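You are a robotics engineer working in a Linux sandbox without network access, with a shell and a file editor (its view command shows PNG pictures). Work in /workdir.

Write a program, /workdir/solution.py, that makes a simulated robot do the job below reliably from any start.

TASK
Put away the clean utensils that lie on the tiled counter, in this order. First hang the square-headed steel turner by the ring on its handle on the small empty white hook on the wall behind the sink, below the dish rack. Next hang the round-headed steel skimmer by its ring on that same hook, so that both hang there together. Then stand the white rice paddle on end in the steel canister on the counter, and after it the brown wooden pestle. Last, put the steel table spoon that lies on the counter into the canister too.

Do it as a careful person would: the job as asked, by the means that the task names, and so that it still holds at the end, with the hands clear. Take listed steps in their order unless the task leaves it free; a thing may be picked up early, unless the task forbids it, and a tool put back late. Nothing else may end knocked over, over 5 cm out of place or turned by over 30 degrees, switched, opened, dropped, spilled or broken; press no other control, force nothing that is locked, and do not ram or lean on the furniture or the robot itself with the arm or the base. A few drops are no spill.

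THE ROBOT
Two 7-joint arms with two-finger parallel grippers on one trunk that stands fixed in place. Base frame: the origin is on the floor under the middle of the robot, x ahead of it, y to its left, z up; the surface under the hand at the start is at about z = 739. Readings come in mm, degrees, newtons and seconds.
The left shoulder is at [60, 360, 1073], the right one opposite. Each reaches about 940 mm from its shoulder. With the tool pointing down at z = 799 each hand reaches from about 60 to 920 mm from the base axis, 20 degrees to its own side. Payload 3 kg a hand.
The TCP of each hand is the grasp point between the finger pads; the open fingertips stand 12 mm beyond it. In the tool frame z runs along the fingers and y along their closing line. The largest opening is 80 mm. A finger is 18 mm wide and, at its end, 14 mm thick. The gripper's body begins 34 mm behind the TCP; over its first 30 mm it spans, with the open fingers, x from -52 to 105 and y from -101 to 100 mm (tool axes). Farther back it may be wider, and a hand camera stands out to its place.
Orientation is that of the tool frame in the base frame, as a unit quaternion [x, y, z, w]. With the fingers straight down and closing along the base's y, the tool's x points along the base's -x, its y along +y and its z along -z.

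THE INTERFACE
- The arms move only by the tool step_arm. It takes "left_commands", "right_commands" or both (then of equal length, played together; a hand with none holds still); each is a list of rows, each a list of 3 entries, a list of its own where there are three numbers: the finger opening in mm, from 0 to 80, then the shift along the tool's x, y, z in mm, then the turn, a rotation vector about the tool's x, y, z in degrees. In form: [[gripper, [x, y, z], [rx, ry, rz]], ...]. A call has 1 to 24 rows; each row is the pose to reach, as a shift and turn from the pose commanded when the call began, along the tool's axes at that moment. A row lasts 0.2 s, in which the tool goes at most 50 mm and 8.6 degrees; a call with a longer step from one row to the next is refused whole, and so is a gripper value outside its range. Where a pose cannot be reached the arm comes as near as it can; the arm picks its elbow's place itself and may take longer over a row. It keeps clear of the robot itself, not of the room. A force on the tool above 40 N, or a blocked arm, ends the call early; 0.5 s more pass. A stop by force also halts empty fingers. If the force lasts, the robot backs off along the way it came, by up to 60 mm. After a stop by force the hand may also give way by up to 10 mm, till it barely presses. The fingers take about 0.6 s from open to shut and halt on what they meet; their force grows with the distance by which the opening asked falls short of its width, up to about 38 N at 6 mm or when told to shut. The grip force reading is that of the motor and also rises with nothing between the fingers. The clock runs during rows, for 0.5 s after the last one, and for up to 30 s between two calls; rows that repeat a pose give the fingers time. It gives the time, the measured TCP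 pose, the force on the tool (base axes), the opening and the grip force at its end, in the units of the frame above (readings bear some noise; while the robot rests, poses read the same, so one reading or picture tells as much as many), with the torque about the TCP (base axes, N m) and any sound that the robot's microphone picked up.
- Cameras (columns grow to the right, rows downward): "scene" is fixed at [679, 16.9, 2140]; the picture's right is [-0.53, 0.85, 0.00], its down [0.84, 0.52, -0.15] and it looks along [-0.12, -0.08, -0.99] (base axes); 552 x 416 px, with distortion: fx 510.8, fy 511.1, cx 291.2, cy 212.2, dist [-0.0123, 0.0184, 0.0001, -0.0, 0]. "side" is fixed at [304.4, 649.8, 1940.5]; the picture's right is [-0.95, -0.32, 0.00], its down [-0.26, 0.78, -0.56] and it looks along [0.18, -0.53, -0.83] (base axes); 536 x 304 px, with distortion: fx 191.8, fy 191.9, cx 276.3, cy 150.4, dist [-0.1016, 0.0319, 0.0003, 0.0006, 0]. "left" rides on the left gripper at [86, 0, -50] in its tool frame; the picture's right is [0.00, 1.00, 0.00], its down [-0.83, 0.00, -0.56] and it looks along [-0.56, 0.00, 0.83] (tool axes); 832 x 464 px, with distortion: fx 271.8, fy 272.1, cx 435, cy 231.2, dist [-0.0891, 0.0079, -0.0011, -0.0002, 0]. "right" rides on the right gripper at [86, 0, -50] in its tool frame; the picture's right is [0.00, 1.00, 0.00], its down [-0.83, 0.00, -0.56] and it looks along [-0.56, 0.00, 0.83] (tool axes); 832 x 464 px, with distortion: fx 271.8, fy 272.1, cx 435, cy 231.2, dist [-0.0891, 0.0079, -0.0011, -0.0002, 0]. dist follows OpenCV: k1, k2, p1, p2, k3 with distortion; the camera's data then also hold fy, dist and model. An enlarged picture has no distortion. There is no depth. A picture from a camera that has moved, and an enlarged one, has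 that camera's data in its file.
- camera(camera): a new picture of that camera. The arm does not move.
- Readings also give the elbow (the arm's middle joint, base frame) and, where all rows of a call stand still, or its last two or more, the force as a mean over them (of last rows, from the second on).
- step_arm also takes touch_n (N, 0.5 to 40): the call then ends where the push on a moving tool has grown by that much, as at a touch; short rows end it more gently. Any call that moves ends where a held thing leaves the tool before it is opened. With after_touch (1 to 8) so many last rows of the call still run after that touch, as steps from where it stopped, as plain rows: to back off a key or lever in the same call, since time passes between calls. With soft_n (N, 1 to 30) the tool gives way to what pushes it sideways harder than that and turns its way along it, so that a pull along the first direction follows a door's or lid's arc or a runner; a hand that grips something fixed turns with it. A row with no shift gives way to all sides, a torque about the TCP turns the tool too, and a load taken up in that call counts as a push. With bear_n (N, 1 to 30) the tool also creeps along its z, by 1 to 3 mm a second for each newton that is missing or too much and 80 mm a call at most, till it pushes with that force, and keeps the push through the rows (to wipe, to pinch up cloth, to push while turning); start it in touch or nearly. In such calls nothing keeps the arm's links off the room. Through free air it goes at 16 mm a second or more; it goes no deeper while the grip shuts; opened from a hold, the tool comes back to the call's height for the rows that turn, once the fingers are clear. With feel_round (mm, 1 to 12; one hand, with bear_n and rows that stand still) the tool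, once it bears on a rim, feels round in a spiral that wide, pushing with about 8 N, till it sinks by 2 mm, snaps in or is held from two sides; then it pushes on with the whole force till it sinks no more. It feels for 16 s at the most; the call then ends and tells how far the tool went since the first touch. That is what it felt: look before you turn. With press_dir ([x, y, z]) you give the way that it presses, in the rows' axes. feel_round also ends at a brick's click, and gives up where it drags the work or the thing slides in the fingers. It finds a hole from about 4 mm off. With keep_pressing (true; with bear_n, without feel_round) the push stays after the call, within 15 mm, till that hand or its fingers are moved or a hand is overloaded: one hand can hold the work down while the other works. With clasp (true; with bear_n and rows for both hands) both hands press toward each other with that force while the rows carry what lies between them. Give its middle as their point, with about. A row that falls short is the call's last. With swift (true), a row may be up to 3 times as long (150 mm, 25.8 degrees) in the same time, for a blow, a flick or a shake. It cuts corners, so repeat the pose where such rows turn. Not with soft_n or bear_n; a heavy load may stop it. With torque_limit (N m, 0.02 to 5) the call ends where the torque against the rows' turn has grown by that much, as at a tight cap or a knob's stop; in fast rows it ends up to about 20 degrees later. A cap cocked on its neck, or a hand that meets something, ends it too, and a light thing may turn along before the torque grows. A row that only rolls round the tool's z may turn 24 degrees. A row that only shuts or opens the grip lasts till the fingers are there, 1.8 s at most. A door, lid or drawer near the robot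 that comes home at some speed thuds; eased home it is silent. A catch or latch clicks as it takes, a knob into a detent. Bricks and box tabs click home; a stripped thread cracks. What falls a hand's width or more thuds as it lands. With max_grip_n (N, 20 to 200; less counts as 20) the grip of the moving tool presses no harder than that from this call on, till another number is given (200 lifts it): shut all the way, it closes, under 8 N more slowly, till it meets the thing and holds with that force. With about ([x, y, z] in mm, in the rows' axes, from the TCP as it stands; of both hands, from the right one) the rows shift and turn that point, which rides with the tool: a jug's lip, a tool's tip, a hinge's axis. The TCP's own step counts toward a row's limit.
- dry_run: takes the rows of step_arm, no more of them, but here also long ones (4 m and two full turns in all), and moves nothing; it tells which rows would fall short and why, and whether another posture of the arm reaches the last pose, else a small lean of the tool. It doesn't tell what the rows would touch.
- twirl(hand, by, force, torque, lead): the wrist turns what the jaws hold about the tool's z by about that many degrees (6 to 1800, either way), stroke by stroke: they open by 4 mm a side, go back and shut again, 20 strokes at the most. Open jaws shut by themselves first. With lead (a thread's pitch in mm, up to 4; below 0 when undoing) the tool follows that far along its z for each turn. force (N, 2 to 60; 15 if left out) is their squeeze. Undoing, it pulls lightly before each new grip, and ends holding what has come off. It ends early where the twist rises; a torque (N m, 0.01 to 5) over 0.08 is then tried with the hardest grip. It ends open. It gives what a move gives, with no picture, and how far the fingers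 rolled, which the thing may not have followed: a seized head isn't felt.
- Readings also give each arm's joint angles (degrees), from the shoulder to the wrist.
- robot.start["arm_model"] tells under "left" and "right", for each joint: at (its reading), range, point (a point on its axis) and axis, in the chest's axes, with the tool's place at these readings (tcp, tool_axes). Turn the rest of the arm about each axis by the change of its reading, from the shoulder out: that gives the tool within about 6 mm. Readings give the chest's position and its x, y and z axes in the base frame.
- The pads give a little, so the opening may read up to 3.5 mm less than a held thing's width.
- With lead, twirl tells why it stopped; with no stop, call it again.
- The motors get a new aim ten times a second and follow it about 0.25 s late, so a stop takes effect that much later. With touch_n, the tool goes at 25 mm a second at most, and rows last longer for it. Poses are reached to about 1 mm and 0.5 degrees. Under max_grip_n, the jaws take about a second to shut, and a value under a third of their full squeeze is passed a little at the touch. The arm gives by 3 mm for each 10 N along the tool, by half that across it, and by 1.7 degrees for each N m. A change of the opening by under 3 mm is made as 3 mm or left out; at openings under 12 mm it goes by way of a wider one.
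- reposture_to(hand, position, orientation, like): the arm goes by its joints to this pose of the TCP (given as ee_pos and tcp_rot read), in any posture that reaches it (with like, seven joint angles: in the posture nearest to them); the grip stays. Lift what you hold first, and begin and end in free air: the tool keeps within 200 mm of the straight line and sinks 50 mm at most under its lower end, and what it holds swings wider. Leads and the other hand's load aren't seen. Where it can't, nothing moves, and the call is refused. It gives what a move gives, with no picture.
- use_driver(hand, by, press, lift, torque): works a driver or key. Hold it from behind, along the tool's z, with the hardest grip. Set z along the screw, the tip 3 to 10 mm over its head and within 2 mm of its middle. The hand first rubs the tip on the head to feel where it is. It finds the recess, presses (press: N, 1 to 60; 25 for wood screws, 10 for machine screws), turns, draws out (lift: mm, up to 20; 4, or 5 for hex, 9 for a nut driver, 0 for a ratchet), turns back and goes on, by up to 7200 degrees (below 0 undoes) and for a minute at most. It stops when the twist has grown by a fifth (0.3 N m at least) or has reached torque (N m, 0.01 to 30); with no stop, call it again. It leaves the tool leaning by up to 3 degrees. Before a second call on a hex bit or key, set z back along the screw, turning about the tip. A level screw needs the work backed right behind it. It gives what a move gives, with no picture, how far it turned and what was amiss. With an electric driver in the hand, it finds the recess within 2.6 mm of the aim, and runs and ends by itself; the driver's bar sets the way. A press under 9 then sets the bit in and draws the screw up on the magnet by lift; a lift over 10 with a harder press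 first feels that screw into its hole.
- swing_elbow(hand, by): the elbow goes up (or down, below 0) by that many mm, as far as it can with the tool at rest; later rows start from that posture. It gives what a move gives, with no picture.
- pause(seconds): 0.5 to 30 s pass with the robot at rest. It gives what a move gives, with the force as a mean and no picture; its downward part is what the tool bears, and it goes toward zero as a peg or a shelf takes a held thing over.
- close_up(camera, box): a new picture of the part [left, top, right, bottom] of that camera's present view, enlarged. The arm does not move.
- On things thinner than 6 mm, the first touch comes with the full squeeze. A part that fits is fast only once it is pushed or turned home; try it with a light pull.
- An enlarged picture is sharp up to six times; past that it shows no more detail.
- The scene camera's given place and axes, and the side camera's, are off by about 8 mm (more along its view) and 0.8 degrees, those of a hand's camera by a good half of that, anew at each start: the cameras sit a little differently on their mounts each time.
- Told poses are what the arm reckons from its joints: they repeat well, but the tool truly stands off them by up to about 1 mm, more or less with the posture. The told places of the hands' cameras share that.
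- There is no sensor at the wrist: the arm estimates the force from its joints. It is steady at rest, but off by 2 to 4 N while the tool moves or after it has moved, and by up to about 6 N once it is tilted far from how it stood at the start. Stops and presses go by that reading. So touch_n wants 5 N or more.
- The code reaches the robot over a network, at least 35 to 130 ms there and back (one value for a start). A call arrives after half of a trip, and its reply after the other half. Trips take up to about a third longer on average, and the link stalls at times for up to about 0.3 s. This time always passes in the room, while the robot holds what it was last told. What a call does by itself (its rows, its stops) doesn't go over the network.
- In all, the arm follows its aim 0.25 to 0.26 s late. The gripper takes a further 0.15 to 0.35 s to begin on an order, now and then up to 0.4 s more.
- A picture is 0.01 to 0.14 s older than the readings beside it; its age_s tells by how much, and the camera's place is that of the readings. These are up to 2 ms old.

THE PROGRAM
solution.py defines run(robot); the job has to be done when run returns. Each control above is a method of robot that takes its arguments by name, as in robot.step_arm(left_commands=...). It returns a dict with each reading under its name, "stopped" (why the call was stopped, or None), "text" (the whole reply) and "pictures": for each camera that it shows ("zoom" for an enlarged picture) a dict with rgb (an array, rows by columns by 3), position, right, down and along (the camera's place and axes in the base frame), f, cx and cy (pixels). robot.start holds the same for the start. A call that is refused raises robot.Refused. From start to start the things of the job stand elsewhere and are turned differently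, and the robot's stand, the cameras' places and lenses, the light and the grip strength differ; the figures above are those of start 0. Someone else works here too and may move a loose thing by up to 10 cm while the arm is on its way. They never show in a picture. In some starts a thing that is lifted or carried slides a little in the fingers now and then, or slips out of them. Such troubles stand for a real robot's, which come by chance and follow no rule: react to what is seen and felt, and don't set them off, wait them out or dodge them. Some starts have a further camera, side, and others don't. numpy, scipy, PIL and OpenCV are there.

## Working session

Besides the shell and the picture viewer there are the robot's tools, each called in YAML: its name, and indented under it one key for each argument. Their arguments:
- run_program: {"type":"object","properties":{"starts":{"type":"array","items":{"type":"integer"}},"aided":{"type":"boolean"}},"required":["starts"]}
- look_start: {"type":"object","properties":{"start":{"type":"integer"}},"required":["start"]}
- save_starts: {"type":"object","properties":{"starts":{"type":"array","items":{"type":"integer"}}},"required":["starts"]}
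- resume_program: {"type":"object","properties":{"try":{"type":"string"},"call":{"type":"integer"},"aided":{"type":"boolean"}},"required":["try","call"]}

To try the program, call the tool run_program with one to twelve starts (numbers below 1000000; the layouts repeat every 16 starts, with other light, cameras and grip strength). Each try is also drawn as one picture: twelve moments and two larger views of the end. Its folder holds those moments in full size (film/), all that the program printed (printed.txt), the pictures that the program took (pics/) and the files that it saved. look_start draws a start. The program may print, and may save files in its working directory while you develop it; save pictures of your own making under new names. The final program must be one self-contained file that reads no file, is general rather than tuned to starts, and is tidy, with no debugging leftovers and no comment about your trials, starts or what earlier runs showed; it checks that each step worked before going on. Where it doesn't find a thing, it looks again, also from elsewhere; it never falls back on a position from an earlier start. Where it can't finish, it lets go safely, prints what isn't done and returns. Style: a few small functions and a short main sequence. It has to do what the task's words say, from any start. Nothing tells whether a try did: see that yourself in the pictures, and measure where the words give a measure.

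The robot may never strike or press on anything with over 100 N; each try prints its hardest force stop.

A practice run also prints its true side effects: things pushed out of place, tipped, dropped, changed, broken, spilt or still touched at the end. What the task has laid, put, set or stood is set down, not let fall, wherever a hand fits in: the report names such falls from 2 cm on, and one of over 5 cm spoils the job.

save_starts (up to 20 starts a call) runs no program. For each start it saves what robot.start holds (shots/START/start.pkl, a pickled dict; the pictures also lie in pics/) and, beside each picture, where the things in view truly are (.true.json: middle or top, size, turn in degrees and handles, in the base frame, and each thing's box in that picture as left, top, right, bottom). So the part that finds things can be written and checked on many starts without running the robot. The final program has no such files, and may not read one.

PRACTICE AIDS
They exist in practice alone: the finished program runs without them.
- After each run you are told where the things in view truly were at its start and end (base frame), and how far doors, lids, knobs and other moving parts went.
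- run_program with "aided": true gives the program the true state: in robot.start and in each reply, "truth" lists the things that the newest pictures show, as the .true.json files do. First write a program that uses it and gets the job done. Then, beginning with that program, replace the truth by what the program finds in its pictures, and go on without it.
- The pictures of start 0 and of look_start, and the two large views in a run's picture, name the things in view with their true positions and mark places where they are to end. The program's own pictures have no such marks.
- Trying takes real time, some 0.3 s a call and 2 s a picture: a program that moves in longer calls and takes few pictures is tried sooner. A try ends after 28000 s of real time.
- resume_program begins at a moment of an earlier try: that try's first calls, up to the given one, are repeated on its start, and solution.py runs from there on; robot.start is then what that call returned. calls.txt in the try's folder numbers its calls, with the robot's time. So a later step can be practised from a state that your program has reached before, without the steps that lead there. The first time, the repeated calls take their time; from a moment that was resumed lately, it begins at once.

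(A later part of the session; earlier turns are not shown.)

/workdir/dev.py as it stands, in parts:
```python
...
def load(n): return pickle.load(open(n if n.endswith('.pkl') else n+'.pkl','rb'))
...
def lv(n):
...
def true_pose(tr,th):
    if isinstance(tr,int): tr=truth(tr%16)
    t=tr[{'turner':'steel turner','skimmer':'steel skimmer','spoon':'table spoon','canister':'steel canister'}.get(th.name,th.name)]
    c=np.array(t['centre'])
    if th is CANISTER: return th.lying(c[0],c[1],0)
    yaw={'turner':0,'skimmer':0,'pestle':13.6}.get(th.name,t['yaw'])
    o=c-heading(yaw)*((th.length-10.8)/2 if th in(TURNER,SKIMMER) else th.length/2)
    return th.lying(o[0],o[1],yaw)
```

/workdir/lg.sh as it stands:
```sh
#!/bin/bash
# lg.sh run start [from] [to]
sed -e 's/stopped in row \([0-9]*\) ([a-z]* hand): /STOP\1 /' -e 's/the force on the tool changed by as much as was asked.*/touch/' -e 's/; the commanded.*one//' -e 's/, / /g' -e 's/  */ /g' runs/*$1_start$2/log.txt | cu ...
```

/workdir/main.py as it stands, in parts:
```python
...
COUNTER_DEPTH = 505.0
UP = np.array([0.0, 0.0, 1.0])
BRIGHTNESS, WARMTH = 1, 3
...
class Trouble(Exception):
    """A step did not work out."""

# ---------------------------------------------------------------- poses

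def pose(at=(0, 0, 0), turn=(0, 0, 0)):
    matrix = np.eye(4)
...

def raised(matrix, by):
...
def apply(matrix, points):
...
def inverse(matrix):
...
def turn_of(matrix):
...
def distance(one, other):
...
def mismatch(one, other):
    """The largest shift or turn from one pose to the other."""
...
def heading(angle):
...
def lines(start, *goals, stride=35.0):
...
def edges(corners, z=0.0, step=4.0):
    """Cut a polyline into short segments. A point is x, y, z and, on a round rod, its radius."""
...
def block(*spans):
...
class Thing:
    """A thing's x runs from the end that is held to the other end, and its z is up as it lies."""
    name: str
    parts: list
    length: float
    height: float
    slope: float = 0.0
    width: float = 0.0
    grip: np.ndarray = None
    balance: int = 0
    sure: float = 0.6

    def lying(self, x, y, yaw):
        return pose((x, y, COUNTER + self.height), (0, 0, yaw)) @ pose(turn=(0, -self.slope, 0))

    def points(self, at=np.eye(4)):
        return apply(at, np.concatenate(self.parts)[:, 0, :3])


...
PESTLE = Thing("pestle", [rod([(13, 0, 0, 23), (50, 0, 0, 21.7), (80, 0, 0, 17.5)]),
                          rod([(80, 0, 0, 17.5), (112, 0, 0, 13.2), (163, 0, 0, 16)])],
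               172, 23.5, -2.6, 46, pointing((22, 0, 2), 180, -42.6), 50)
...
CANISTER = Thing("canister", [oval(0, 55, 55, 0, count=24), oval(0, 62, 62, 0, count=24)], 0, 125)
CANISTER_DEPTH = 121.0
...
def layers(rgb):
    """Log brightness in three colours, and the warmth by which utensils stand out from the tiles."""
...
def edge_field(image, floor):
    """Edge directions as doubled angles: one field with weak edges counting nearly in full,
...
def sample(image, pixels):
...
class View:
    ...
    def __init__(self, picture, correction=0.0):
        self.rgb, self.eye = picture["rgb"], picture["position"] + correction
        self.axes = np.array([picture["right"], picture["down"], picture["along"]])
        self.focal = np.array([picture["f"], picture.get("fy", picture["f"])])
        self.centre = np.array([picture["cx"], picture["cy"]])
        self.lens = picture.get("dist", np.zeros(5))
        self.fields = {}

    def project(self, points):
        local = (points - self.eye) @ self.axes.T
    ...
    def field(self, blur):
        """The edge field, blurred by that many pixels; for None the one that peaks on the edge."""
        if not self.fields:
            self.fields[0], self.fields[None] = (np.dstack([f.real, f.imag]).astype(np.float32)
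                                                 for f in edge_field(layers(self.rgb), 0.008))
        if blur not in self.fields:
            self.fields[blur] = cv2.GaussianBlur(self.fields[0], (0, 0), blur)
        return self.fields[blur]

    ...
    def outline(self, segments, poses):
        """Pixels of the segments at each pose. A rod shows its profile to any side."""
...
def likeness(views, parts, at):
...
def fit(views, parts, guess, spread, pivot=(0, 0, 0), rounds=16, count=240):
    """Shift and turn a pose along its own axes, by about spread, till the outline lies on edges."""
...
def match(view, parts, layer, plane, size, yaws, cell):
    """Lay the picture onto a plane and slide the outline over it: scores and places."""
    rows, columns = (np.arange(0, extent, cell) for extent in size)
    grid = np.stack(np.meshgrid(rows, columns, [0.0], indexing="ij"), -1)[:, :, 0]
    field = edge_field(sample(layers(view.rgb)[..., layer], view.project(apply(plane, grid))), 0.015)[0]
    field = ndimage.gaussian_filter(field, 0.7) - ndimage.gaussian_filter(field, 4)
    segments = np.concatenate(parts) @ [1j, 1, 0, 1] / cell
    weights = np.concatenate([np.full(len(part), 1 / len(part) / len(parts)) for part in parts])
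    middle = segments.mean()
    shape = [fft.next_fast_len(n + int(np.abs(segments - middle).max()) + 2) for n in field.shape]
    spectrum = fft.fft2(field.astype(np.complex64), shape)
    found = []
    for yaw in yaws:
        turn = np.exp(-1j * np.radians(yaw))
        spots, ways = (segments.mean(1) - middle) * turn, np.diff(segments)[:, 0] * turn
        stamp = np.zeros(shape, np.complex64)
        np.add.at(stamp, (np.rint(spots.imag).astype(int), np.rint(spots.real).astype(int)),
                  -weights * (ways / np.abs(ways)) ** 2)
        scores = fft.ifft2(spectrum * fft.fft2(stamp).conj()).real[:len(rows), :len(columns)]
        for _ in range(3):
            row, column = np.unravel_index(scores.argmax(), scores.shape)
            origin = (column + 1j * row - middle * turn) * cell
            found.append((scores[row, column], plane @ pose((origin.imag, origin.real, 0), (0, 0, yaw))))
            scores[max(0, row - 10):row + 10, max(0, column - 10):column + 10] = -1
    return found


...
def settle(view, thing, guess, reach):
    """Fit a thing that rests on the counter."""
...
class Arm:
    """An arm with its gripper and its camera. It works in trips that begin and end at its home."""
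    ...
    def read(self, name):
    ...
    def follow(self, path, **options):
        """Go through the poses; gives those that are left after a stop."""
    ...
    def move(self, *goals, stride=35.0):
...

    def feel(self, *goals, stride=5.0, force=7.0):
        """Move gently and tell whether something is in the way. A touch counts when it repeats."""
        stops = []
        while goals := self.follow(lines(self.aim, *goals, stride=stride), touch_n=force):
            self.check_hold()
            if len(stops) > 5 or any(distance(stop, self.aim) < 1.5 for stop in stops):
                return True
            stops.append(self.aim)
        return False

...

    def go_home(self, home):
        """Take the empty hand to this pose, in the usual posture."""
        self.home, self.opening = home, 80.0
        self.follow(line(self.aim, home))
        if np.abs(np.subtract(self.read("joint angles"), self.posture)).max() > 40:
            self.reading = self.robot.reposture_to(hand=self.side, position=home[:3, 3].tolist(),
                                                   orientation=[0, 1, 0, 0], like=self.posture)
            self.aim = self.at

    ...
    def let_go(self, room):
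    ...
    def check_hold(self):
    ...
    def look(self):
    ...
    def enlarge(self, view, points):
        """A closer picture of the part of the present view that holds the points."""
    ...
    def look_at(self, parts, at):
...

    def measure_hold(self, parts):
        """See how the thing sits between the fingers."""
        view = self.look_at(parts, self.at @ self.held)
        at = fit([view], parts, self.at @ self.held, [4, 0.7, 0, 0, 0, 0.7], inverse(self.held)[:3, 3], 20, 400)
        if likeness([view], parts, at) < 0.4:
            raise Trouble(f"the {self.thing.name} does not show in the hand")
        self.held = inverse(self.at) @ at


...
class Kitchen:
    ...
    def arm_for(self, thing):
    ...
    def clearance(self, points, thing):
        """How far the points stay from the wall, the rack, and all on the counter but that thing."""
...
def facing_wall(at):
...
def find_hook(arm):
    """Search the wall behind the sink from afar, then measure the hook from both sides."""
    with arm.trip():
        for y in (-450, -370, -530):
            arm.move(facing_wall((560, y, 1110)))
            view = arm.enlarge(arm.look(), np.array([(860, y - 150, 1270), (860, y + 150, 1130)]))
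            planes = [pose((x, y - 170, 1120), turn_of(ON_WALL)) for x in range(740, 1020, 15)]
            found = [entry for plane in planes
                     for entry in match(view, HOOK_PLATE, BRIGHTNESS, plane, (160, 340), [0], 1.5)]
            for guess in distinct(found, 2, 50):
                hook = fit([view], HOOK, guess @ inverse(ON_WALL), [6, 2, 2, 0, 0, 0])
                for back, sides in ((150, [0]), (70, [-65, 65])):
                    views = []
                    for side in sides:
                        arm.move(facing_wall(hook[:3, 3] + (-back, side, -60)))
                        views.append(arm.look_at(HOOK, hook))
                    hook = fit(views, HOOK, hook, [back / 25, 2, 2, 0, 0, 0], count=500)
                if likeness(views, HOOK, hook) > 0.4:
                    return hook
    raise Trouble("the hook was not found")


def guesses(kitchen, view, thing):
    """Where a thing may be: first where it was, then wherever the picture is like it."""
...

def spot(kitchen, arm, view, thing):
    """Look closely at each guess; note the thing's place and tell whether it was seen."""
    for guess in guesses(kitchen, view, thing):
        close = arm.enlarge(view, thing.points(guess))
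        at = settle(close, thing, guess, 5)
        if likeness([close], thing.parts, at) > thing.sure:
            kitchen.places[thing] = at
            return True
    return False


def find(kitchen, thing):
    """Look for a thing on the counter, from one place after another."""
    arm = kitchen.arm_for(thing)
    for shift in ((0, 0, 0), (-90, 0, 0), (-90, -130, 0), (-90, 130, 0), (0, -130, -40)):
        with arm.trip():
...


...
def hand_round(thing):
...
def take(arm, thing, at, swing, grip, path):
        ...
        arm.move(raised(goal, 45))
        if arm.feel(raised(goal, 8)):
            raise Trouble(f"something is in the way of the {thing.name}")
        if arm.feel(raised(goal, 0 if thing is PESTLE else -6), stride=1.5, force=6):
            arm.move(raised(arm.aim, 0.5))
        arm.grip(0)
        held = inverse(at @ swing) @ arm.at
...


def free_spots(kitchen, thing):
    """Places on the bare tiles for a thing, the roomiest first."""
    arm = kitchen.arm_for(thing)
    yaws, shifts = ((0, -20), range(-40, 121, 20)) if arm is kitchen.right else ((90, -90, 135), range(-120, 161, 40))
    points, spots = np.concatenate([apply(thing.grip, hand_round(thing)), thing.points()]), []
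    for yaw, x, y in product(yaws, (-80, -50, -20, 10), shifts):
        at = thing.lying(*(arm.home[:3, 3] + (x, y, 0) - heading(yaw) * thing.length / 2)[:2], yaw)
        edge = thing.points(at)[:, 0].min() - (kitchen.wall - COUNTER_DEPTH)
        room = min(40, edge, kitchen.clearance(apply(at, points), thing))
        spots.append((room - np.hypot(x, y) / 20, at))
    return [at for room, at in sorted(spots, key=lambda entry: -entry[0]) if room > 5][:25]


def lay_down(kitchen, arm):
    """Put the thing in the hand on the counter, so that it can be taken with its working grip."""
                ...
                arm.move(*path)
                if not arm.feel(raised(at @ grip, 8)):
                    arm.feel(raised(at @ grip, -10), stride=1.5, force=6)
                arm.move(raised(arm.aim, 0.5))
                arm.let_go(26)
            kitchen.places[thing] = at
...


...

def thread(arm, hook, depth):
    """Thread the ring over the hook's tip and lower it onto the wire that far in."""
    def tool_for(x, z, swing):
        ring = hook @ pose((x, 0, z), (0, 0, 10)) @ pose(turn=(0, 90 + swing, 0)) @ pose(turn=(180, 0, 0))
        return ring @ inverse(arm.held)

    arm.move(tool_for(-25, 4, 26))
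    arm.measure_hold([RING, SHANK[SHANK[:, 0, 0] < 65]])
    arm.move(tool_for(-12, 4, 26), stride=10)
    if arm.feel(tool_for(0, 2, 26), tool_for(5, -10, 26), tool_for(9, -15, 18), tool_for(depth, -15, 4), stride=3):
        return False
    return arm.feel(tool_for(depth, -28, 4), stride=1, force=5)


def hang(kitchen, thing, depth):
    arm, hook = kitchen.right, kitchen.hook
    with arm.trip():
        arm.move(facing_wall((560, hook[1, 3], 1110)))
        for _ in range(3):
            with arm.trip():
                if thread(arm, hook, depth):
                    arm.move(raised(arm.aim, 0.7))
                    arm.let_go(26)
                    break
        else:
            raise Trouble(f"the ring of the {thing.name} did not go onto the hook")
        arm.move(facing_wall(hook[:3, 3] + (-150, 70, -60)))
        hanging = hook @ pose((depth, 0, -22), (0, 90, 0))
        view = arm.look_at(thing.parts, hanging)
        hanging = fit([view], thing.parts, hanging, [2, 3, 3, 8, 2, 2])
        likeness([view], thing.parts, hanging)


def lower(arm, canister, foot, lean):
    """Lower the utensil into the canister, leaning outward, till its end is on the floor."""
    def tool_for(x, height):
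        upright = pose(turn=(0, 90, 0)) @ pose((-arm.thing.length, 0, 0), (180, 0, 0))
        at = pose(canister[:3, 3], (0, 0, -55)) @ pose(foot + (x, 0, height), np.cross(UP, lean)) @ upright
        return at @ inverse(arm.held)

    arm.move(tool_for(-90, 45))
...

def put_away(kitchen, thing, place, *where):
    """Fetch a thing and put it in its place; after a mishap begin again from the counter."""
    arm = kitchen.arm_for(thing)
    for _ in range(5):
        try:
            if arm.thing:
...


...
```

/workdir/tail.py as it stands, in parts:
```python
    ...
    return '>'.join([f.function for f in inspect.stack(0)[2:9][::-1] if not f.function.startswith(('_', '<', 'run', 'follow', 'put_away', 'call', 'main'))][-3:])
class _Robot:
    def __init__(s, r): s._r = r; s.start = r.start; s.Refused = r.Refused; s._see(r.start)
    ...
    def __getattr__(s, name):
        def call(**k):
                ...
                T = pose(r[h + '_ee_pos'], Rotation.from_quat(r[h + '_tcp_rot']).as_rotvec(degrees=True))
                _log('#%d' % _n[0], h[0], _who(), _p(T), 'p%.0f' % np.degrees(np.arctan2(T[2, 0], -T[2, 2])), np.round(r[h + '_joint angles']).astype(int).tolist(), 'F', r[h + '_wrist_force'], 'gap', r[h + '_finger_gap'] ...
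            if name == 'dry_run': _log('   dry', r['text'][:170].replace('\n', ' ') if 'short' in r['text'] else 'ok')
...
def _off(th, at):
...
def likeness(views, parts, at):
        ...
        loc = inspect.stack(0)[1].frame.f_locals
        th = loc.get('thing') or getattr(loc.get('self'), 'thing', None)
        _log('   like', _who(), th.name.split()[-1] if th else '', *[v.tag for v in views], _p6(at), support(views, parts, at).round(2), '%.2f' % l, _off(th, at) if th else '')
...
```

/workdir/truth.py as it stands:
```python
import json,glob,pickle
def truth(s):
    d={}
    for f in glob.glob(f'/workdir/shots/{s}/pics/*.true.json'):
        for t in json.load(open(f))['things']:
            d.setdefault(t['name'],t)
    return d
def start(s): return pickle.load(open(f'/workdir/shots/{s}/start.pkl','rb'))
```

View /workdir/v/m.png

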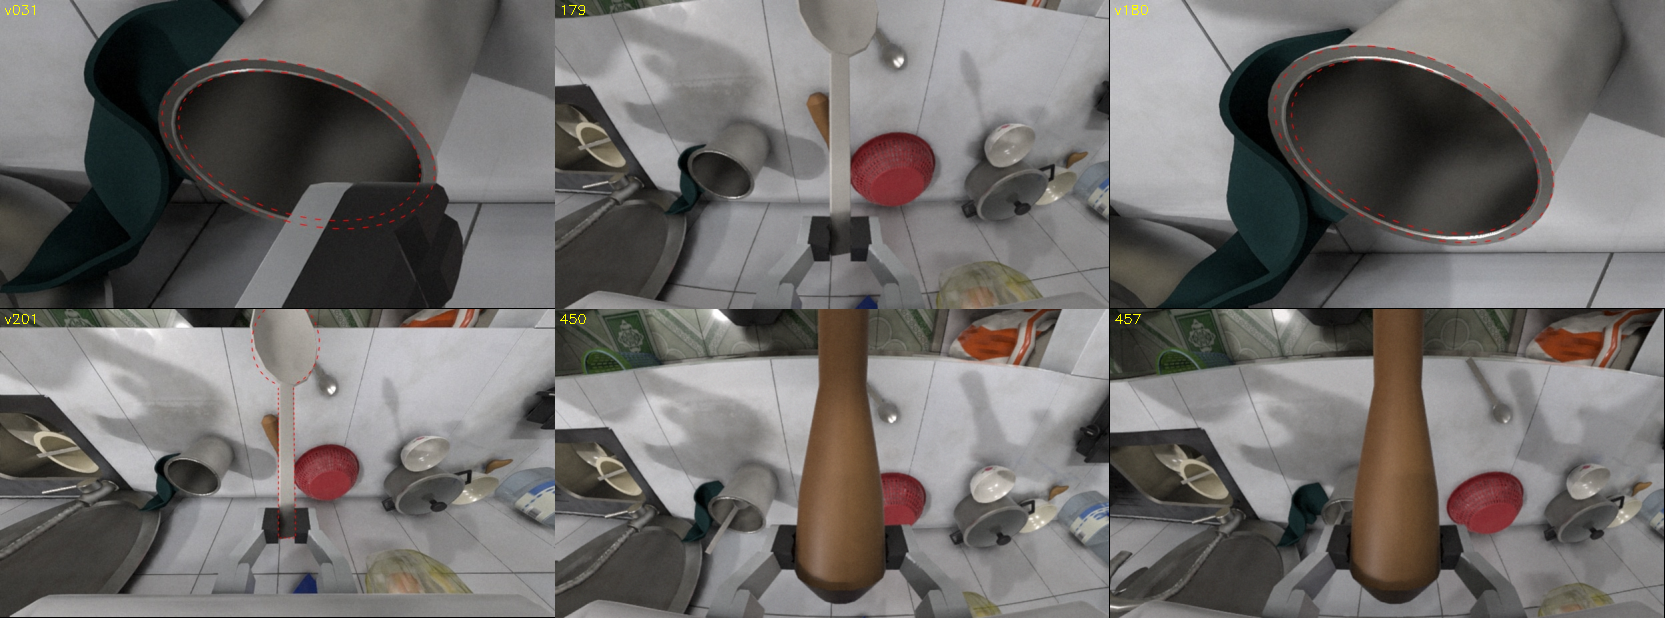

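```bash
cd /workdir && cat > st.py <<'E'
import re,sys,glob,collections,numpy as np
D=collections.defaultdict(lambda:([],[]))
for f in sum((glob.glob(f'runs/{r}_start*/log.txt') for r in sys.argv[1:]),[]):
    for l in open(f):
        m=re.search(r'like \S*?(spot|take|measure_hold|hang) (\w+) (v\d+).*\] (-?[\d.]+) TRUE \[(.*?)\]',l)
        if m:
            e=np.array(m[5].split(),float); ok=np.hypot(*e[:2])<12
            D[m[1],m[2]][0 if ok else 1].append((float(m[4]),f[5:-8].replace('_start','/')+m[3],*np.abs(e[:2])))
for k,(a,b) in sorted(D.items()):
    a.sort(); b.sort(reverse=True)
    print(*k,'true',len(a),*['%.2f %s'%x[:2] for x in a[:2]],'med %.2f'%np.median([x[0] for x in a] or [0]),'err',np.max([x[2:] for x in a] or [0],0),'| false',len(b),*['%.2f %s'%x[:2] for x in b[:2]])
E
python3 st.py 013; cat > t10.py <<'E'
from dev import *
V=[]
for f in sorted(glob.glob('runs/013_start*/v*.fit')):
    d=load(f[:-3]+'pkl'); g=pickle.load(open(f,'rb'))
    if g['name']=='canister': V.append((f[:-3]+'pkl',g['at'],true_pose(d['truth'],CANISTER)))
T=[x for x in V if distance(x[1],x[2])<12]; T=T[::5]+T[-3:]; Fa=[x for x in V if distance(x[1],x[2])>25][::8]
def tor(R,r,z): 
    s=edges([(*(R*heading(a)+z*UP),r) for a in range(0,361,9)],step=99); return [s,s*[1,1,1,-1]]
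for name,parts in (('now',CANISTER.parts),('58.5 3.5 -1',tor(58.5,3.5,-1)),('58 3 -1',tor(58,3,-1)),('59 3 -1',tor(59,3,-1)),('58.5 3 -2',tor(58.5,3,-2)),('58.5 2.5 0',tor(58.5,2.5,0))):
    th=Thing('c',parts,0,125); r=[];q=[]
    for f,at,tr in T:
        v=lv(f); a=settle(v,th,at,3); r.append((likeness([v],parts,a),distance(a,tr)))
    for f,at,tr in Fa: v=lv(f); q.append(likeness([v],parts,at))
    r=np.array(r); print(name,np.sort(r[:,0]),r[:,1].max().round(1),'false',max(q).round(2))
E
python3 t10.py
```

```text
hang skimmer true 1 0.46 013/28v121 med 0.46 err [2.2 0.7] | false 0
hang turner true 2 0.49 013/28v072 0.50 013/26v143 med 0.49 err [3.1 1. ] | false 0
measure_hold paddle true 2 0.29 013/28v201 0.67 013/28v406 med 0.48 err [1.2 0.9] | false 0
measure_hold pestle true 1 0.99 013/28v536 med 0.99 err [3.1 0.6] | false 0
measure_hold skimmer true 5 0.68 013/26v225 0.68 013/26v289 med 0.69 err [2.4 2. ] | false 0
measure_hold turner true 5 0.57 013/26v077 0.60 013/26v067 med 0.77 err [2.6 3.3] | false 0
spot canister true 129 0.29 013/28v526 0.35 013/28v764 med 0.45 err [4.5 5.1] | false 128 0.47 013/28v495 0.42 013/28v607
spot paddle true 22 0.88 013/28v138 0.89 013/28v286 med 0.93 err [2.4 3.7] | false 1 0.21 013/28v155
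spot pestle true 20 0.98 013/28v029 0.98 013/28v079 med 0.99 err [5. 3.] | false 0
spot skimmer true 11 0.77 013/26v157 0.80 013/26v036 med 0.84 err [2.1 2.4] | false 76 0.40 013/26v403 0.37 013/26v337
spot spoon true 28 0.76 013/28v560 0.81 013/28v080 med 0.85 err [4.3 2.4] | false 0
spot turner true 6 0.75 013/26v035 0.78 013/26v109 med 0.84 err [1.7 1.6] | false 0
take paddle true 6 0.85 013/28v169 0.88 013/28v142 med 0.91 err [2.2 1.2] | false 0
take pestle true 2 0.99 013/28v435 0.99 013/28v503 med 0.99 err [1.7 1.3] | false 0
take skimmer true 4 0.74 013/26v165 0.82 013/28v095 med 0.84 err [2.4 0.8] | false 0
take spoon true 5 0.81 013/28v704 0.81 013/28v773 med 0.84 err [0.5 1.5] | false 0
take turner true 3 0.77 013/26v044 0.88 013/26v118 med 0.88 err [1.9 0.2] | false 0
now [0.36 0.39 0.4  0.4  0.4  0.41 0.41 0.42 0.42 0.42 0.42 0.42 0.43 0.43 0.43 0.44 0.44 0.45 0.46 0.46 0.48 0.48 0.48 0.49 0.52 0.54 0.57 0.78 0.78] 5.1 false 0.32
58.5 3.5 -1 [0.23 0.29 0.3  0.3  0.3  0.3  0.3  0.3  0.31 0.31 0.32 0.33 0.35 0.36 0.36 0.36 0.38 0.38 0.39 0.39 0.39 0.41 0.42 0.43 0.43 0.45 0.49 0.55 0.59] 4.8 false 0.16
58 3 -1 [0.17 0.28 0.3  0.32 0.33 0.34 0.35 0.36 0.37 0.37 0.37 0.38 0.38 0.38 0.38 0.39 0.39 0.39 0.39 0.4  0.42 0.43 0.44 0.44 0.45 0.45 0.48 0.52 0.6 ] 5.8 false 0.19
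59 3 -1 [0.32 0.33 0.35 0.36 0.37 0.37 0.37 0.37 0.38 0.38 0.4  0.41 0.42 0.42 0.42 0.42 0.43 0.43 0.44 0.44 0.44 0.46 0.48 0.49 0.52 0.53 0.57 0.73 0.74] 5.1 false 0.23
58.5 3 -2 [0.29 0.29 0.3  0.32 0.32 0.33 0.35 0.35 0.36 0.37 0.37 0.37 0.38 0.39 0.4  0.4  0.4  0.4  0.4  0.4  0.41 0.42 0.43 0.43 0.43 0.44 0.5  0.61 0.62] 7.1 false 0.21
58.5 2.5 0 [0.3  0.36 0.37 0.37 0.38 0.38 0.38 0.38 0.38 0.39 0.39 0.39 0.4  0.4  0.4  0.43 0.43 0.43 0.44 0.44 0.45 0.45 0.47 0.47 0.47 0.5  0.56 0.64 0.68] 4.8 false 0.2
```

```bash
cd /workdir && cat > t10.py <<'E'
from dev import *
import main
T=[];Fa=[]
fs=[f for f in sorted(glob.glob('runs/013_start*/v*.pkl')) if not os.path.exists(f[:-3]+'fit')]
fs=[f for f in fs if load(f)['side']=='left' and load(f)['who'].split('>')[-1] in('survey','find')]
print(len(fs))
for f in fs[::3]:
    v=lv(f); tr=true_pose(v.d['truth'],CANISTER); k=type('K',(),dict(places={},wall=v.d['truth']['white hook']['top'][0]+21))
    for i,g in enumerate(guesses(k,v,CANISTER)):
        a=settle(v,CANISTER,g,4); l=likeness([v],CANISTER.parts,a)
        mouth=np.median(sample(v.rgb,v.project(apply(a,block((-36,36),(-36,36),(0,0)))[None]))[0],0)
        (T if distance(a,tr)<12 else Fa).append((l,mouth.max()/np.median(v.rgb),np.ptp(mouth)/mouth.max(),i,distance(a,tr),int(f[-7:-4])))
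print(np.array(sorted(T))[:14],len(T),len(fs[::3]),np.max(T,0)); print(np.array(sorted(Fa))[-8:])
E
python3 t10.py
```

```text
88
[[  0.45   0.5    0.31   1.     3.43 829.  ]
 [  0.46   0.51   0.29   0.     3.25 621.  ]
 [  0.47   0.47   0.33   0.     2.22 589.  ]
 [  0.51   0.48   0.36   0.     1.32 797.  ]
 [  0.6    0.47   0.37   0.     3.75 735.  ]
 [  0.61   0.52   0.4    0.     2.84 651.  ]
 [  0.63   0.43   0.32   0.     1.61 672.  ]
 [  0.63   0.47   0.34   0.     2.04 714.  ]
 [  0.65   0.53   0.4    0.     3.26 859.  ]
 [  0.65   0.36   0.11   0.     3.19 128.  ]
 [  0.65   0.46   0.3    0.     2.33 559.  ]
 [  0.66   0.37   0.09   0.     3.74 285.  ]
 [  0.67   0.35   0.07   0.     2.49 191.  ]
 [  0.68   0.45   0.32   0.     1.03 880.  ]] 29 30 [  0.93   0.57   0.4    1.     5.06 880.  ]
[[  0.52   1.04   0.23   1.   291.42 525.  ]
 [  0.58   1.19   0.63   0.   298.45 525.  ]
 [  0.59   0.73   0.58   2.   339.53  27.  ]
 [  0.6    1.07   0.64   2.   298.13 253.  ]
 [  0.6    0.99   0.63   2.   289.31 338.  ]
 [  0.6    0.98   0.62   2.   286.99 672.  ]
 [  0.62   0.99   0.63   2.   289.8  880.  ]
 [  0.66   1.06   0.63   1.   294.41 191.  ]]
```

```bash
cd /workdir && ./lg.sh 013 28 | grep "STOP" | grep -v touch | cut -c1-220; ./lg.sh 013 28 | grep -A9 "stand>lower>move" | grep -v "like\|dry" | cut -c1-150 | head -34;  ./lg.sh 013 28 | grep -B2 -A9 "take pestle" | cut -c1-150 | head -12
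```

```text
 733.1 #569 l fetch>take>feel (352.1 453.5 754.1 | y-138.3) p40 [-7 16 -4 164 -150 39 2] F [-0.3 -1.0 1.1] gap 38.1 STOP3 the force on the tool passed its limit at 40 N (the readings are fro
 524.8 #407 l stand>lower>move (606.6 250.8 1083.8 | y-54.9) p-41 [26 -8 -18 134 51 35 -86] F [-0.7 0.2 -2.4] gap 11.1 
 526.4 #408 l stand>lower>move (657.4 177.9 1058.9 | y-54.9) p-41 [29 4 -14 124 58 31 -85] F [-0.5 0.6 -1.5] gap 11.1 
 531.8 #409 l stand>lower>feel (658.0 177.7 941.8 | y-54.7) p-41 [26 17 -10 123 79 27 -107] F [-0.9 0.2 -0.9] gap 11.1 
 532.7 #410 l stand>lower>feel (657.5 178.5 932.8 | y-54.7) p-41 [26 18 -10 123 80 27 -108] F [-0.1 -0.1 -1.1] gap 11.1 
 536.0 #411 l stand>lower>feel (658.0 178.1 918.8 | y-54.7) p-41 [25 19 -9 122 83 27 -111] F [-1.7 0.5 -1.1] gap 11.1 STOP13 touch
 537.4 #412 l stand>lower>feel (657.9 177.3 918.7 | y-55.2) p-41 [25 20 -9 122 82 27 -110] F [0.2 0.4 0.0] gap 11.1 STOP4 touch
 538.2 #413 l stand>move (656.7 176.8 918.7 | y-55.3) p-41 [25 19 -9 122 82 27 -110] F [0.2 -0.1 -2.0] gap 11.1 
 539.4 #414 l stand>let_go>grip (657.2 176.9 918.8 | y-55.3) p-41 [25 19 -9 122 82 28 -111] F [-0.6 -0.2 -1.5] gap 25.9 
 544.8 #415 l stand>trip (656.9 177.1 991.0 | y-54.9) p-41 [26 11 -11 124 70 28 -98] F [-0.3 1.0 -1.9] gap 25.9 
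 550.3 #416 l stand>trip (567.8 320.8 1075.7 | y-35.2) p-27 [11 -16 -8 142 23 32 -50] F [-0.1 0.2 -0.7] gap 25.9 
 552.7 #417 l stand>trip (500.1 444.2 1060.2 | y-0.1) p0 [-7 -16 -3 138 -1 58 -10] F [-0.5 -1.8 0.6] gap 25.9 
--
 678.3 #537 l stand>lower>move (605.0 295.0 1060.6 | y-54.7) p-42 [20 -5 -21 132 55 47 -90] F [-1.3 0.2 -2.3] gap 45.1 
 679.9 #538 l stand>lower>move (657.4 221.1 1035.2 | y-54.7) p-42 [23 7 -16 123 62 42 -88] F [-1.1 0.9 -2.7] gap 45.1 
 685.3 #539 l stand>lower>feel (656.8 220.3 919.1 | y-54.7) p-42 [21 19 -13 122 77 39 -106] F [0.3 1.3 -2.1] gap 45.1 
 686.3 #540 l stand>lower>feel (656.7 221.0 909.3 | y-54.7) p-43 [20 20 -12 122 79 39 -108] F [-0.4 0.1 -2.7] gap 45.1 
 689.7 #541 l stand>lower>feel (657.6 221.5 893.5 | y-54.7) p-43 [20 22 -12 121 81 39 -110] F [-1.1 -0.1 -0.7] gap 45.1 STOP14 touch
 691.3 #542 l stand>lower>feel (655.9 220.6 893.7 | y-54.0) p-43 [20 22 -11 122 82 38 -110] F [-0.3 0.1 -0.9] gap 45.1 STOP5 touch
 693.0 #543 l stand>lower>feel (657.4 221.1 893.4 | y-54.6) p-42 [20 22 -12 121 80 39 -109] F [-1.6 -0.3 -0.5] gap 45.1 STOP5 touch
 693.8 #544 l stand>move (656.4 220.8 893.8 | y-55.1) p-42 [19 22 -12 121 80 39 -109] F [-1.2 0.8 -1.7] gap 45.1 
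 694.9 #545 l stand>let_go>grip (656.5 220.7 893.9 | y-55.1) p-42 [19 22 -12 121 80 39 -109] F [-0.9 0.7 -0.8] gap 59.9 
 700.3 #546 l stand>trip (656.7 220.5 948.4 | y-54.8) p-42 [20 16 -12 123 74 39 -102] F [-0.3 -1.0 -2.2] gap 59.9 
 705.7 #547 l stand>trip (601.9 299.8 1061.1 | y-52.7) p-41 [16 -6 -17 133 53 46 -87] F [-1.5 -0.5 -1.4] gap 59.9 
 566.1 #433 l fetch>take>move (528.0 405.0 910.3 | y-132.6) p32 [-3 0 -3 149 -75 21 -70] F [-0.5 0.2 -0.5] gap 79.9 
 568.3 #434 l fetch>take>move (533.9 395.0 828.8 | y-165.2) p40 [-10 16 4 139 -156 16 -17] F [-0.3 -0.1 -0.9] gap 79.9 
 568.3 like fetch>take pestle v435 (508.2 391.1 762.5 | -0.3 2.6 15.3) [0.99 0.99] 0.99 TRUE [ 1.7 -1.2 0.5] tilt 92/3 age 0
 569.9 #436 l fetch>take>move (529.5 396.5 809.0 | y-164.6) p40 [-11 19 5 139 -158 19 -15] F [-0.2 -0.4 -1.3] gap 72.2 
 572.1 #437 l fetch>take>feel (529.5 397.5 772.2 | y-164.6) p40 [-12 25 6 138 -160 23 -13] F [-0.4 -0.8 -0.8] gap 72.2 
 573.9 #438 l fetch>take>feel (529.7 397.6 763.5 | y-164.6) p40 [-12 26 6 137 -161 24 -12] F [-0.5 -0.3 -0.1] gap 72.2 
 575.6 #439 l fetch>take>grip (529.8 396.6 763.5 | y-164.7) p40 [-11 26 6 137 -160 24 -13] F [-0.3 0.2 -0.6] gap 45.1 
 581.0 #440 l fetch>take>trip (527.4 404.7 909.8 | y-132.6) p32 [-2 0 -4 149 -75 21 -69] F [-0.5 -0.6 -1.3] gap 45.1 
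 586.4 #441 l fetch>take>trip (500.9 444.2 1060.1 | y-0.5) p0 [-6 -16 -5 138 -1 58 -10] F [-0.6 -0.7 -0.6] gap 45.1 
 587.2 #442 l stand>find>move (500.7 443.8 1060.1 | y0.1) p-0 [-6 -16 -4 138 -1 58 -10] F [-0.7 -0.8 -2.3] gap 45.1 
 587.2 like stand>find>spot canister v444 (631.8 214.4 864.0 | 0.0 0.0 0.0) [0.47 0.43] 0.44 TRUE [-1.8 0.6 0.5] tilt 0/-0 age 0
 587.2 like stand>find>spot canister v445 (631.8 214.5 864.0 | 0.0 0.0 0.0) [0.51 0.48] 0.49 TRUE [-1.8 0.5 0.5] tilt 0/-0 age 0
```

```bash
cd /workdir && python3 - <<'E'
s=open('main.py').read()
def rep(a,b,cnt=1):
    global s
    assert a in s,a
    s=s.replace(a,b)
def between(a,b,new):
    global s
    i=s.index(a); s=s[:i]+new+s[s.index(b,i):]
rep('''        self.fields = {}

''','''        self.fields, self.layers = {}, slice(None)

    def by_warmth(self):
        """Go by warmth alone, which shows the true silhouette of shiny steel."""
        self.layers = WARMTH
        return self

''')
rep("edge_field(layers(self.rgb), 0.008))","edge_field(layers(self.rgb)[..., self.layers], 0.008))")
between("    def feel(","    def go_home(",'''    def feel(self, *goals, stride=3.0):
        """Move gently and tell whether something is in the way. A touch counts when it repeats."""
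        stops, force = [], 6
        while goals := self.follow(lines(self.aim, *goals, stride=stride), touch_n=force):
            self.check_hold()
            if len(stops) > 3 or any(distance(stop, self.aim) < 1.5 for stop in stops):
                return True
            stops, force = stops + [self.aim], 10
        return False

    def bear(self, goal):
        """Creep toward the goal till the hand or its load is borne up; tell whether it was."""
        touched = self.feel(goal, stride=0.7)
        self.move(raised(self.aim, 0.5))
        return touched

    @contextmanager
    def trip(self):
        """Whatever happens inside, the hand comes back along the trail that it left."""
        outer, self.trail = self.trail, []
        try:
            yield
        finally:
            way = self.trail[::-1]
            for _ in range(3):
                way = self.follow(lines(self.aim, *way))
            self.trail = outer

''')
between("    def measure_hold(","\n\n# ------",'''    def measure_hold(self):
        """See how the thing has slid or swung between the fingers."""
        view, at = self.look(), self.at @ self.held
        fingers = view.project(self.at[:3, 3])[1] - 25
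        rows = [view.outline(part, at[None])[0, :, 0, 1] for part in self.thing.parts]
        parts = [part[shown] for part, row in zip(self.thing.parts, rows) if any(shown := (0 < row) & (row < fingers))]
        view = self.enlarge(view, apply(at, np.concatenate(parts)[:, 0, :3])).by_warmth()
        at = fit([view], parts, at, [4, 1, 0, 0, 6, 0.7], (inverse(self.held)[0, 3], 0, 0), 28, 500)
        if likeness([view], parts, at) < 0.4:
            raise Trouble(f"the {self.thing.name} does not show in the hand")
        self.held = inverse(self.at) @ at
        if mismatch(pose(turn=turn_of(self.held @ self.thing.grip)), pose()) > 13:
            raise Trouble(f"the {self.thing.name} has swung in the hand")
''')
between("def spot(","def find(",'''def is_mouth(view, at):
    """Whether a rim is there with darkness inside."""
    inside = sample(view.rgb, view.project(apply(at, block((-36, 36), (-36, 36), (0, 0))))[None]).mean(2)
    return likeness([view], CANISTER.parts, at) > 0.42 and np.percentile(inside, 35) < 0.6 * np.median(view.rgb)


def spot(kitchen, arm, view, thing):
    """Look closely at each guess; note the thing's place and tell whether it was seen."""
    for guess in guesses(kitchen, view, thing):
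        close = view if thing is CANISTER else arm.enlarge(view, thing.points(guess))
        at = settle(close, thing, guess, 5)
        if is_mouth(view, at) if thing is CANISTER else likeness([close], thing.parts, at) > 0.62:
            kitchen.places[thing] = at
            return True
    return False


''')
rep("    sure: float = 0.6\n","")
rep('''        if arm.feel(raised(goal, 8)):
            raise Trouble(f"something is in the way of the {thing.name}")
        if arm.feel(raised(goal, 0 if thing is PESTLE else -6), stride=1.5, force=6):
            arm.move(raised(arm.aim, 0.5))
''','''        if arm.feel(raised(goal, 6)):
            raise Trouble(f"something is in the way of the {thing.name}")
        arm.bear(raised(goal, 0 if thing is PESTLE else -7))
''')
rep('''                if not arm.feel(raised(at @ grip, 8)):
                    arm.feel(raised(at @ grip, -10), stride=1.5, force=6)
                arm.move(raised(arm.aim, 0.5))
''','''                if not arm.feel(raised(at @ grip, 7)):
                    arm.bear(raised(at @ grip, -9))
''')
between("def free_spots(","def lay_down(",'''def free_spots(kitchen, thing):
    """Places on the bare tiles for a thing, the roomiest and nearest first."""
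    arm = kitchen.arm_for(thing)
    yaws, shifts = ((0, -20), range(-40, 121, 20)) if arm is kitchen.right else ((45, -45, 90, -90), range(-280, 201, 40))
    points, spots = np.concatenate([apply(thing.grip, hand_round(thing)), thing.points()]), []
    for yaw, x, y in product(yaws, (-90, -65, -40, -10, 20), shifts):
        at = thing.lying(*(arm.home[:3, 3] + (x, y, 0) - heading(yaw) * thing.length / 2)[:2], yaw)
        edge = thing.points(at)[:, 0].min() - (kitchen.wall - COUNTER_DEPTH)
        if edge > 10 and (room := kitchen.clearance(apply(at, points), thing)) > 4:
            spots.append((min(room, edge, 35) - np.hypot(x, y) / 25, at))
    return [at for _, at in sorted(spots, key=lambda entry: -entry[0])]


''')
between("def thread(","def put_away(",'''def thread(arm, hook, depth):
    """Thread the ring over the hook's tip and lower it onto the wire; tell whether it hangs."""
    def tool_for(x, z, swing, y=0):
        ring = hook @ pose((x, y, z), (0, 0, 10)) @ pose(turn=(0, 90 + swing, 0)) @ pose(turn=(180, 0, 0))
        return ring @ inverse(arm.held)

    arm.move(tool_for(-25, -30, 26, -70))
    arm.measure_hold()
    arm.move(tool_for(-25, 4, 26), tool_for(-12, 4, 26), stride=20)
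    with arm.trip():
        if arm.feel(tool_for(0, 2, 26), tool_for(5, -10, 26), tool_for(9, -15, 18), tool_for(depth, -15, 4)):
            return False
        if not arm.bear(tool_for(depth, -29, 4)):
            arm.trail[1:] = [tool_for(-20, -29, 4)]
            return False
        arm.let_go(26)
    return True


def hang(kitchen, thing, depth):
    arm, hook = kitchen.right, kitchen.hook
    with arm.trip():
        arm.move(facing_wall((560, hook[1, 3], 1110)))
        for _ in range(3):
            with arm.trip():
                if thread(arm, hook, depth):
                    break
            arm.check_hold()
        else:
            raise Trouble(f"the ring of the {thing.name} did not go onto the hook")
        arm.move(facing_wall(hook[:3, 3] + (-150, 0, -170)))
        hanging = hook @ pose((depth, 0, -22), (0, 90, 0))
        view = arm.look_at(thing.parts, hanging).by_warmth()
        hanging = fit([view], thing.parts, hanging, [2, 3, 3, 8, 2, 2])
        likeness([view], thing.parts, hanging)


def lower(arm, canister, foot, lean):
    """Lower the utensil into the canister, leaning outward; tell whether its end is on the floor."""
    def tool_for(x, height):
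        upright = pose(turn=(0, 90, 0)) @ pose((-arm.thing.length, 0, 0), (180, 0, 0))
        at = pose(canister[:3, 3], (0, 0, -55)) @ pose(foot + (x, 0, height), np.cross(UP, lean)) @ upright
        return at @ inverse(arm.held)

    arm.move(tool_for(-90, 45))
    arm.move(tool_for(0, 20), stride=20)
    return not arm.feel(tool_for(0, 12 - CANISTER_DEPTH), stride=4) and arm.bear(tool_for(0, -12 - CANISTER_DEPTH))


def stand(kitchen, thing, foot, lean):
    arm = kitchen.left
    for turn in (0, -50, 50):
        canister = find(kitchen, CANISTER)
        arm.measure_hold()
        with arm.trip():
            if lower(arm, canister, *apply(pose(turn=(0, 0, turn)), [(*foot, 0), (*lean, 0)])):
                arm.let_go(14)
                return
    raise Trouble(f"the {thing.name} did not go into the canister")


''')
rep('''        with arm.trip():
            arm.move(pose(shift) @ arm.home)
''','''        with arm.trip():
            arm.move(pose(shift) @ arm.home)
''')
rep("    for _ in range(5):\n        try:","    for _ in range(3):\n        try:")
open('main.py','w').write(s)
s=open('tail.py').read()
rep("*[l for l in r['text']","_hold(h, T), *[l for l in r['text']")
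rep("class _Robot:","""_arms = {}
_ai0 = Arm.__init__
def _ai(s, *a): _ai0(s, *a); _arms[s.side] = s
Arm.__init__ = _ai
def _hold(h, T):
    a = _arms.get(h)
    return _off(a.thing, T @ a.held) if a and a.thing else ''
class _Robot:""")
rep("th = loc.get('thing') or","th = CANISTER if parts is CANISTER.parts else loc.get('thing') or")
open('tail.py','w').write(s)
E
sed -i 's/(spot|take/(is_mouth|spot|take/' st.py; cat main.py tail.py > solution.py; python3 -c "import solution"; python3 t8.py | cut -c1-200 | sed -n '1,4p;11p'
```

```text
0 turner 27 s-0  | kimmer 21 s-0  | paddle -4 s-0 (90, 0)->(-447 379 45) | pestle 15 s-0  | spoon 180 s-0  2.0
1 turner 27 s-0  | kimmer 22 s-0  | paddle -6 s-0 (90, 0)->(-430 231 90) | pestle -0 s-12  | spoon 12 s-0  2.2
2 turner 27 s-0  | kimmer -0 s-0 (100, 0)->(-463 37 -20) | paddle -7 s-0 (70, 0)->(-430 271 90) | pestle 32 s-0  | spoon 102 s-0  2.3
3 turner 27 s-0  | kimmer 21 s-0  | paddle -22 s-0 (90, 0)->(-380 701 -90) | pestle 43 s-0  | spoon 74 s-0  2.3
10 turner 27 s-0  | kimmer -6 s-0 (20, 0)->(-463 37 -20) | paddle -6 s-0 (90, 0)->(-447 379 45) | pestle 4 s-0  | spoon 169 s-0  3.7
```

run_program:
  starts: [12,26,29]
  aided: true

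```text
start 12: the program ran to its end; ended at 637 s after 361 calls; force stops 1, the hardest at 40 N; side effects: none; picture: runs/014_start12/film.png
truly, at the start (base frame, mm): steel turner middle [511.0, -30.0, 741.0], turned -90.0 degrees; white hook top [821.0, -454.0, 1175.0], turned -90.0 degrees; steel skimmer middle [513.0, 100.0, 741.0], turned -90.0 degrees; rice paddle middle [460.0, 260.0, 744.0], turned -90.0 degrees; rack pot top [630.0, 215.0, 743.0], turned 67.0 degrees; pestle middle [593.0, 413.0, 759.0], turned -90.0 degrees; table spoon middle [403.0, 497.0, 741.0], turned 41.0 degrees; steel canister middle [630.0, 215.0, 802.0], turned 67.0 degrees; rice bowl middle [710.0, -185.0, 1379.0], turned -90.0 degrees; rice bowl middle [710.0, -249.0, 1379.0], turned -90.0 degrees; steel dipper middle [802.0, 212.0, 1262.0], turned 0.0 degrees; hand towel middle [816.0, 485.0, 1158.0], its own corners [[801.0, 550.0, 1059.0], [814.0, 418.0, 1107.0], [825.0, 428.0, 1069.0], [835.0, 546.0, 1107.0]], 17% lying open; rice bowl middle [710.0, -313.0, 1379.0], turned -90.0 degrees; hand towel middle [812.0, 119.0, 1187.0], its own corners [[789.0, 165.0, 1139.0], [806.0, 54.0, 1051.0], [816.0, 122.0, 1367.0], [832.0, 164.0, 1130.0]], 19% lying open; rice bowl middle [710.0, -377.0, 1379.0], turned -90.0 degrees; towel loop middle [816.0, 122.0, 1381.0], turned -90.0 degrees
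truly, at the end (base frame, mm): steel turner middle [484.0, -39.0, 741.0], turned -110.0 degrees; white hook top [821.0, -454.0, 1175.0], turned -90.0 degrees; steel skimmer middle [821.0, -454.0, 1054.0], turned 99.0 degrees; rice paddle middle [659.0, 178.0, 833.0], turned 127.0 degrees; rack pot top [630.0, 215.0, 743.0], turned 67.0 degrees; pestle middle [652.0, 216.0, 829.0], turned -29.0 degrees; table spoon middle [622.0, 194.0, 806.0], turned 132.0 degrees; steel canister middle [630.0, 215.0, 802.0], turned 67.0 degrees; bag of garlic middle [739.0, 672.0, 1160.0], turned -90.0 degrees; hand towel middle [816.0, 485.0, 1158.0], its own corners [[801.0, 550.0, 1059.0], [814.0, 418.0, 1107.0], [825.0, 428.0, 1069.0], [835.0, 546.0, 1107.0]], 17% lying open; kitchen tap spout middle [736.0, -260.0, 976.0], turned to 0.0 degrees (shut -45.0, open 25.0); plastic colander middle [716.0, 570.0, 774.0], turned -90.0 degrees; steel dipper middle [802.0, 212.0, 1262.0], turned 0.0 degrees; small cup middle [670.0, -442.0, 1353.0], turned 110.0 degrees; rice bowl middle [710.0, -313.0, 1379.0], turned -90.0 degrees; rice bowl middle [710.0, -249.0, 1379.0], turned -90.0 degrees
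truly, parts that move: kitchen tap spout turns from -45 (shut) to 25 (open) degrees: 0 at the start, 0 to 0 on the way, 0 at the end; kitchen tap lever turns from 0 (shut) to 50 (open) degrees: 0 at the start, 0 to 0 on the way, 0 at the end
Trying again: the turner has swung in the hand
Trying again: the turner is not in the hand
Trying again: the turner has swung in the hand
Trying again: the rice paddle is not in the hand

start 26: the program ran to its end; ended at 743 s after 386 calls; force stops 2, the hardest at 40 N; side effects: none; picture: runs/014_start26/film.png
truly, at the start (base frame, mm): steel turner middle [561.0, -30.0, 741.0], turned -90.0 degrees; white hook top [871.0, -454.0, 1175.0], turned -90.0 degrees; steel skimmer middle [563.0, 100.0, 741.0], turned -90.0 degrees; rice paddle middle [451.0, 376.0, 744.0], turned 94.0 degrees; rack pot top [574.0, 214.0, 743.0], turned 18.0 degrees; pestle middle [643.0, 413.0, 759.0], turned -90.0 degrees; table spoon middle [492.0, 574.0, 741.0], turned 35.0 degrees; steel canister middle [574.0, 214.0, 802.0], turned 18.0 degrees; rice bowl middle [760.0, -185.0, 1379.0], turned -90.0 degrees; rice bowl middle [760.0, -249.0, 1379.0], turned -90.0 degrees; rice bowl middle [760.0, -313.0, 1379.0], turned -90.0 degrees; rice bowl middle [760.0, -377.0, 1379.0], turned -90.0 degrees; small cup middle [720.0, -442.0, 1353.0], turned 110.0 degrees; steel dipper middle [852.0, 212.0, 1262.0], turned 0.0 degrees; rice bowl middle [765.0, -265.0, 1606.0], turned -90.0 degrees; tea cup middle [800.0, -173.0, 1603.0], turned -90.0 degrees
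truly, at the end (base frame, mm): steel turner middle [881.0, -454.0, 1057.0], turned 98.0 degrees; white hook top [871.0, -454.0, 1175.0], turned -90.0 degrees; steel skimmer middle [867.0, -454.0, 1054.0], turned 100.0 degrees; rice paddle middle [599.0, 174.0, 834.0], turned 130.0 degrees; rack pot top [574.0, 214.0, 743.0], turned 18.0 degrees; pestle middle [595.0, 209.0, 828.0], turned -31.0 degrees; table spoon middle [535.0, 212.0, 822.0], turned -26.0 degrees; steel canister middle [574.0, 214.0, 802.0], turned 18.0 degrees; hand towel middle [866.0, 485.0, 1158.0], its own corners [[851.0, 550.0, 1059.0], [864.0, 418.0, 1107.0], [875.0, 428.0, 1069.0], [885.0, 546.0, 1107.0]], 17% lying open; bag of garlic middle [789.0, 672.0, 1160.0], turned -90.0 degrees; plastic colander middle [766.0, 570.0, 774.0], turned -90.0 degrees; steel dipper middle [852.0, 212.0, 1262.0], turned 0.0 degrees; kitchen tap spout middle [786.0, -260.0, 976.0], turned to 0.0 degrees (shut -45.0, open 25.0); small cup middle [720.0, -442.0, 1353.0], turned 110.0 degrees
truly, parts that move: kitchen tap spout turns from -45 (shut) to 25 (open) degrees: 0 at the start, 0 to 0 on the way, 0 at the end; kitchen tap lever turns from 0 (shut) to 50 (open) degrees: 0 at the start, 0 to 0 on the way, 0 at the end
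Trying again: the skimmer is not in the hand
Trying again: the rice paddle is not in the hand
Trying again: the rice paddle is not in the hand

start 29: the program ran to its end; ended at 619 s after 334 calls; force stops 2, the hardest at 40 N; side effects: none; picture: runs/014_start29/film.png
truly, at the start (base frame, mm): steel turner middle [561.0, -30.0, 741.0], turned -90.0 degrees; white hook top [871.0, -454.0, 1175.0], turned -90.0 degrees; steel skimmer middle [563.0, 100.0, 741.0], turned -90.0 degrees; rice paddle middle [500.0, 210.0, 744.0], turned 153.0 degrees; rack pot top [727.0, 253.0, 743.0], turned 0.0 degrees; pestle middle [643.0, 413.0, 759.0], turned -90.0 degrees; table spoon middle [492.0, 376.0, 741.0], turned 93.0 degrees; steel canister middle [727.0, 253.0, 802.0], turned 0.0 degrees; rice bowl middle [760.0, -185.0, 1379.0], turned -90.0 degrees; rice bowl middle [760.0, -249.0, 1379.0], turned -90.0 degrees; rice bowl middle [760.0, -313.0, 1379.0], turned -90.0 degrees; rice bowl middle [760.0, -377.0, 1379.0], turned -90.0 degrees; small cup middle [720.0, -442.0, 1353.0], turned 110.0 degrees
truly, at the end (base frame, mm): steel turner middle [878.0, -455.0, 1056.0], turned 100.0 degrees; white hook top [871.0, -454.0, 1175.0], turned -90.0 degrees; steel skimmer middle [865.0, -455.0, 1054.0], turned 101.0 degrees; rice paddle middle [756.0, 210.0, 836.0], turned 125.0 degrees; rack pot top [727.0, 253.0, 743.0], turned 0.0 degrees; pestle middle [750.0, 251.0, 829.0], turned -38.0 degrees; table spoon middle [714.0, 222.0, 813.0], turned 122.0 degrees; steel canister middle [727.0, 253.0, 802.0], turned 0.0 degrees; hand towel middle [866.0, 485.0, 1158.0], its own corners [[851.0, 550.0, 1059.0], [864.0, 418.0,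 1107.0], [875.0, 428.0, 1069.0], [885.0, 546.0, 1107.0]], 17% lying open; bag of garlic middle [789.0, 672.0, 1160.0], turned -90.0 degrees; plastic colander middle [766.0, 570.0, 774.0], turned -90.0 degrees; steel dipper middle [852.0, 212.0, 1262.0], turned 0.0 degrees; kitchen tap spout middle [786.0, -260.0, 976.0], turned to 0.0 degrees (shut -45.0, open 25.0); small cup middle [720.0, -442.0, 1353.0], turned 110.0 degrees
truly, parts that move: kitchen tap spout turns from -45 (shut) to 25 (open) degrees: 0 at the start, 0 to 0 on the way, 0 at the end; kitchen tap lever turns from 0 (shut) to 50 (open) degrees: 0 at the start, 0 to 0 on the way, 0 at the end; infrared hob dial turns from 0 (shut) to 180 (open) degrees: 0 at the start, 0 to 0 on the way, 0 at the end
Trying again: the rice paddle is not in the hand
Trying again: the rice paddle is not in the hand
```

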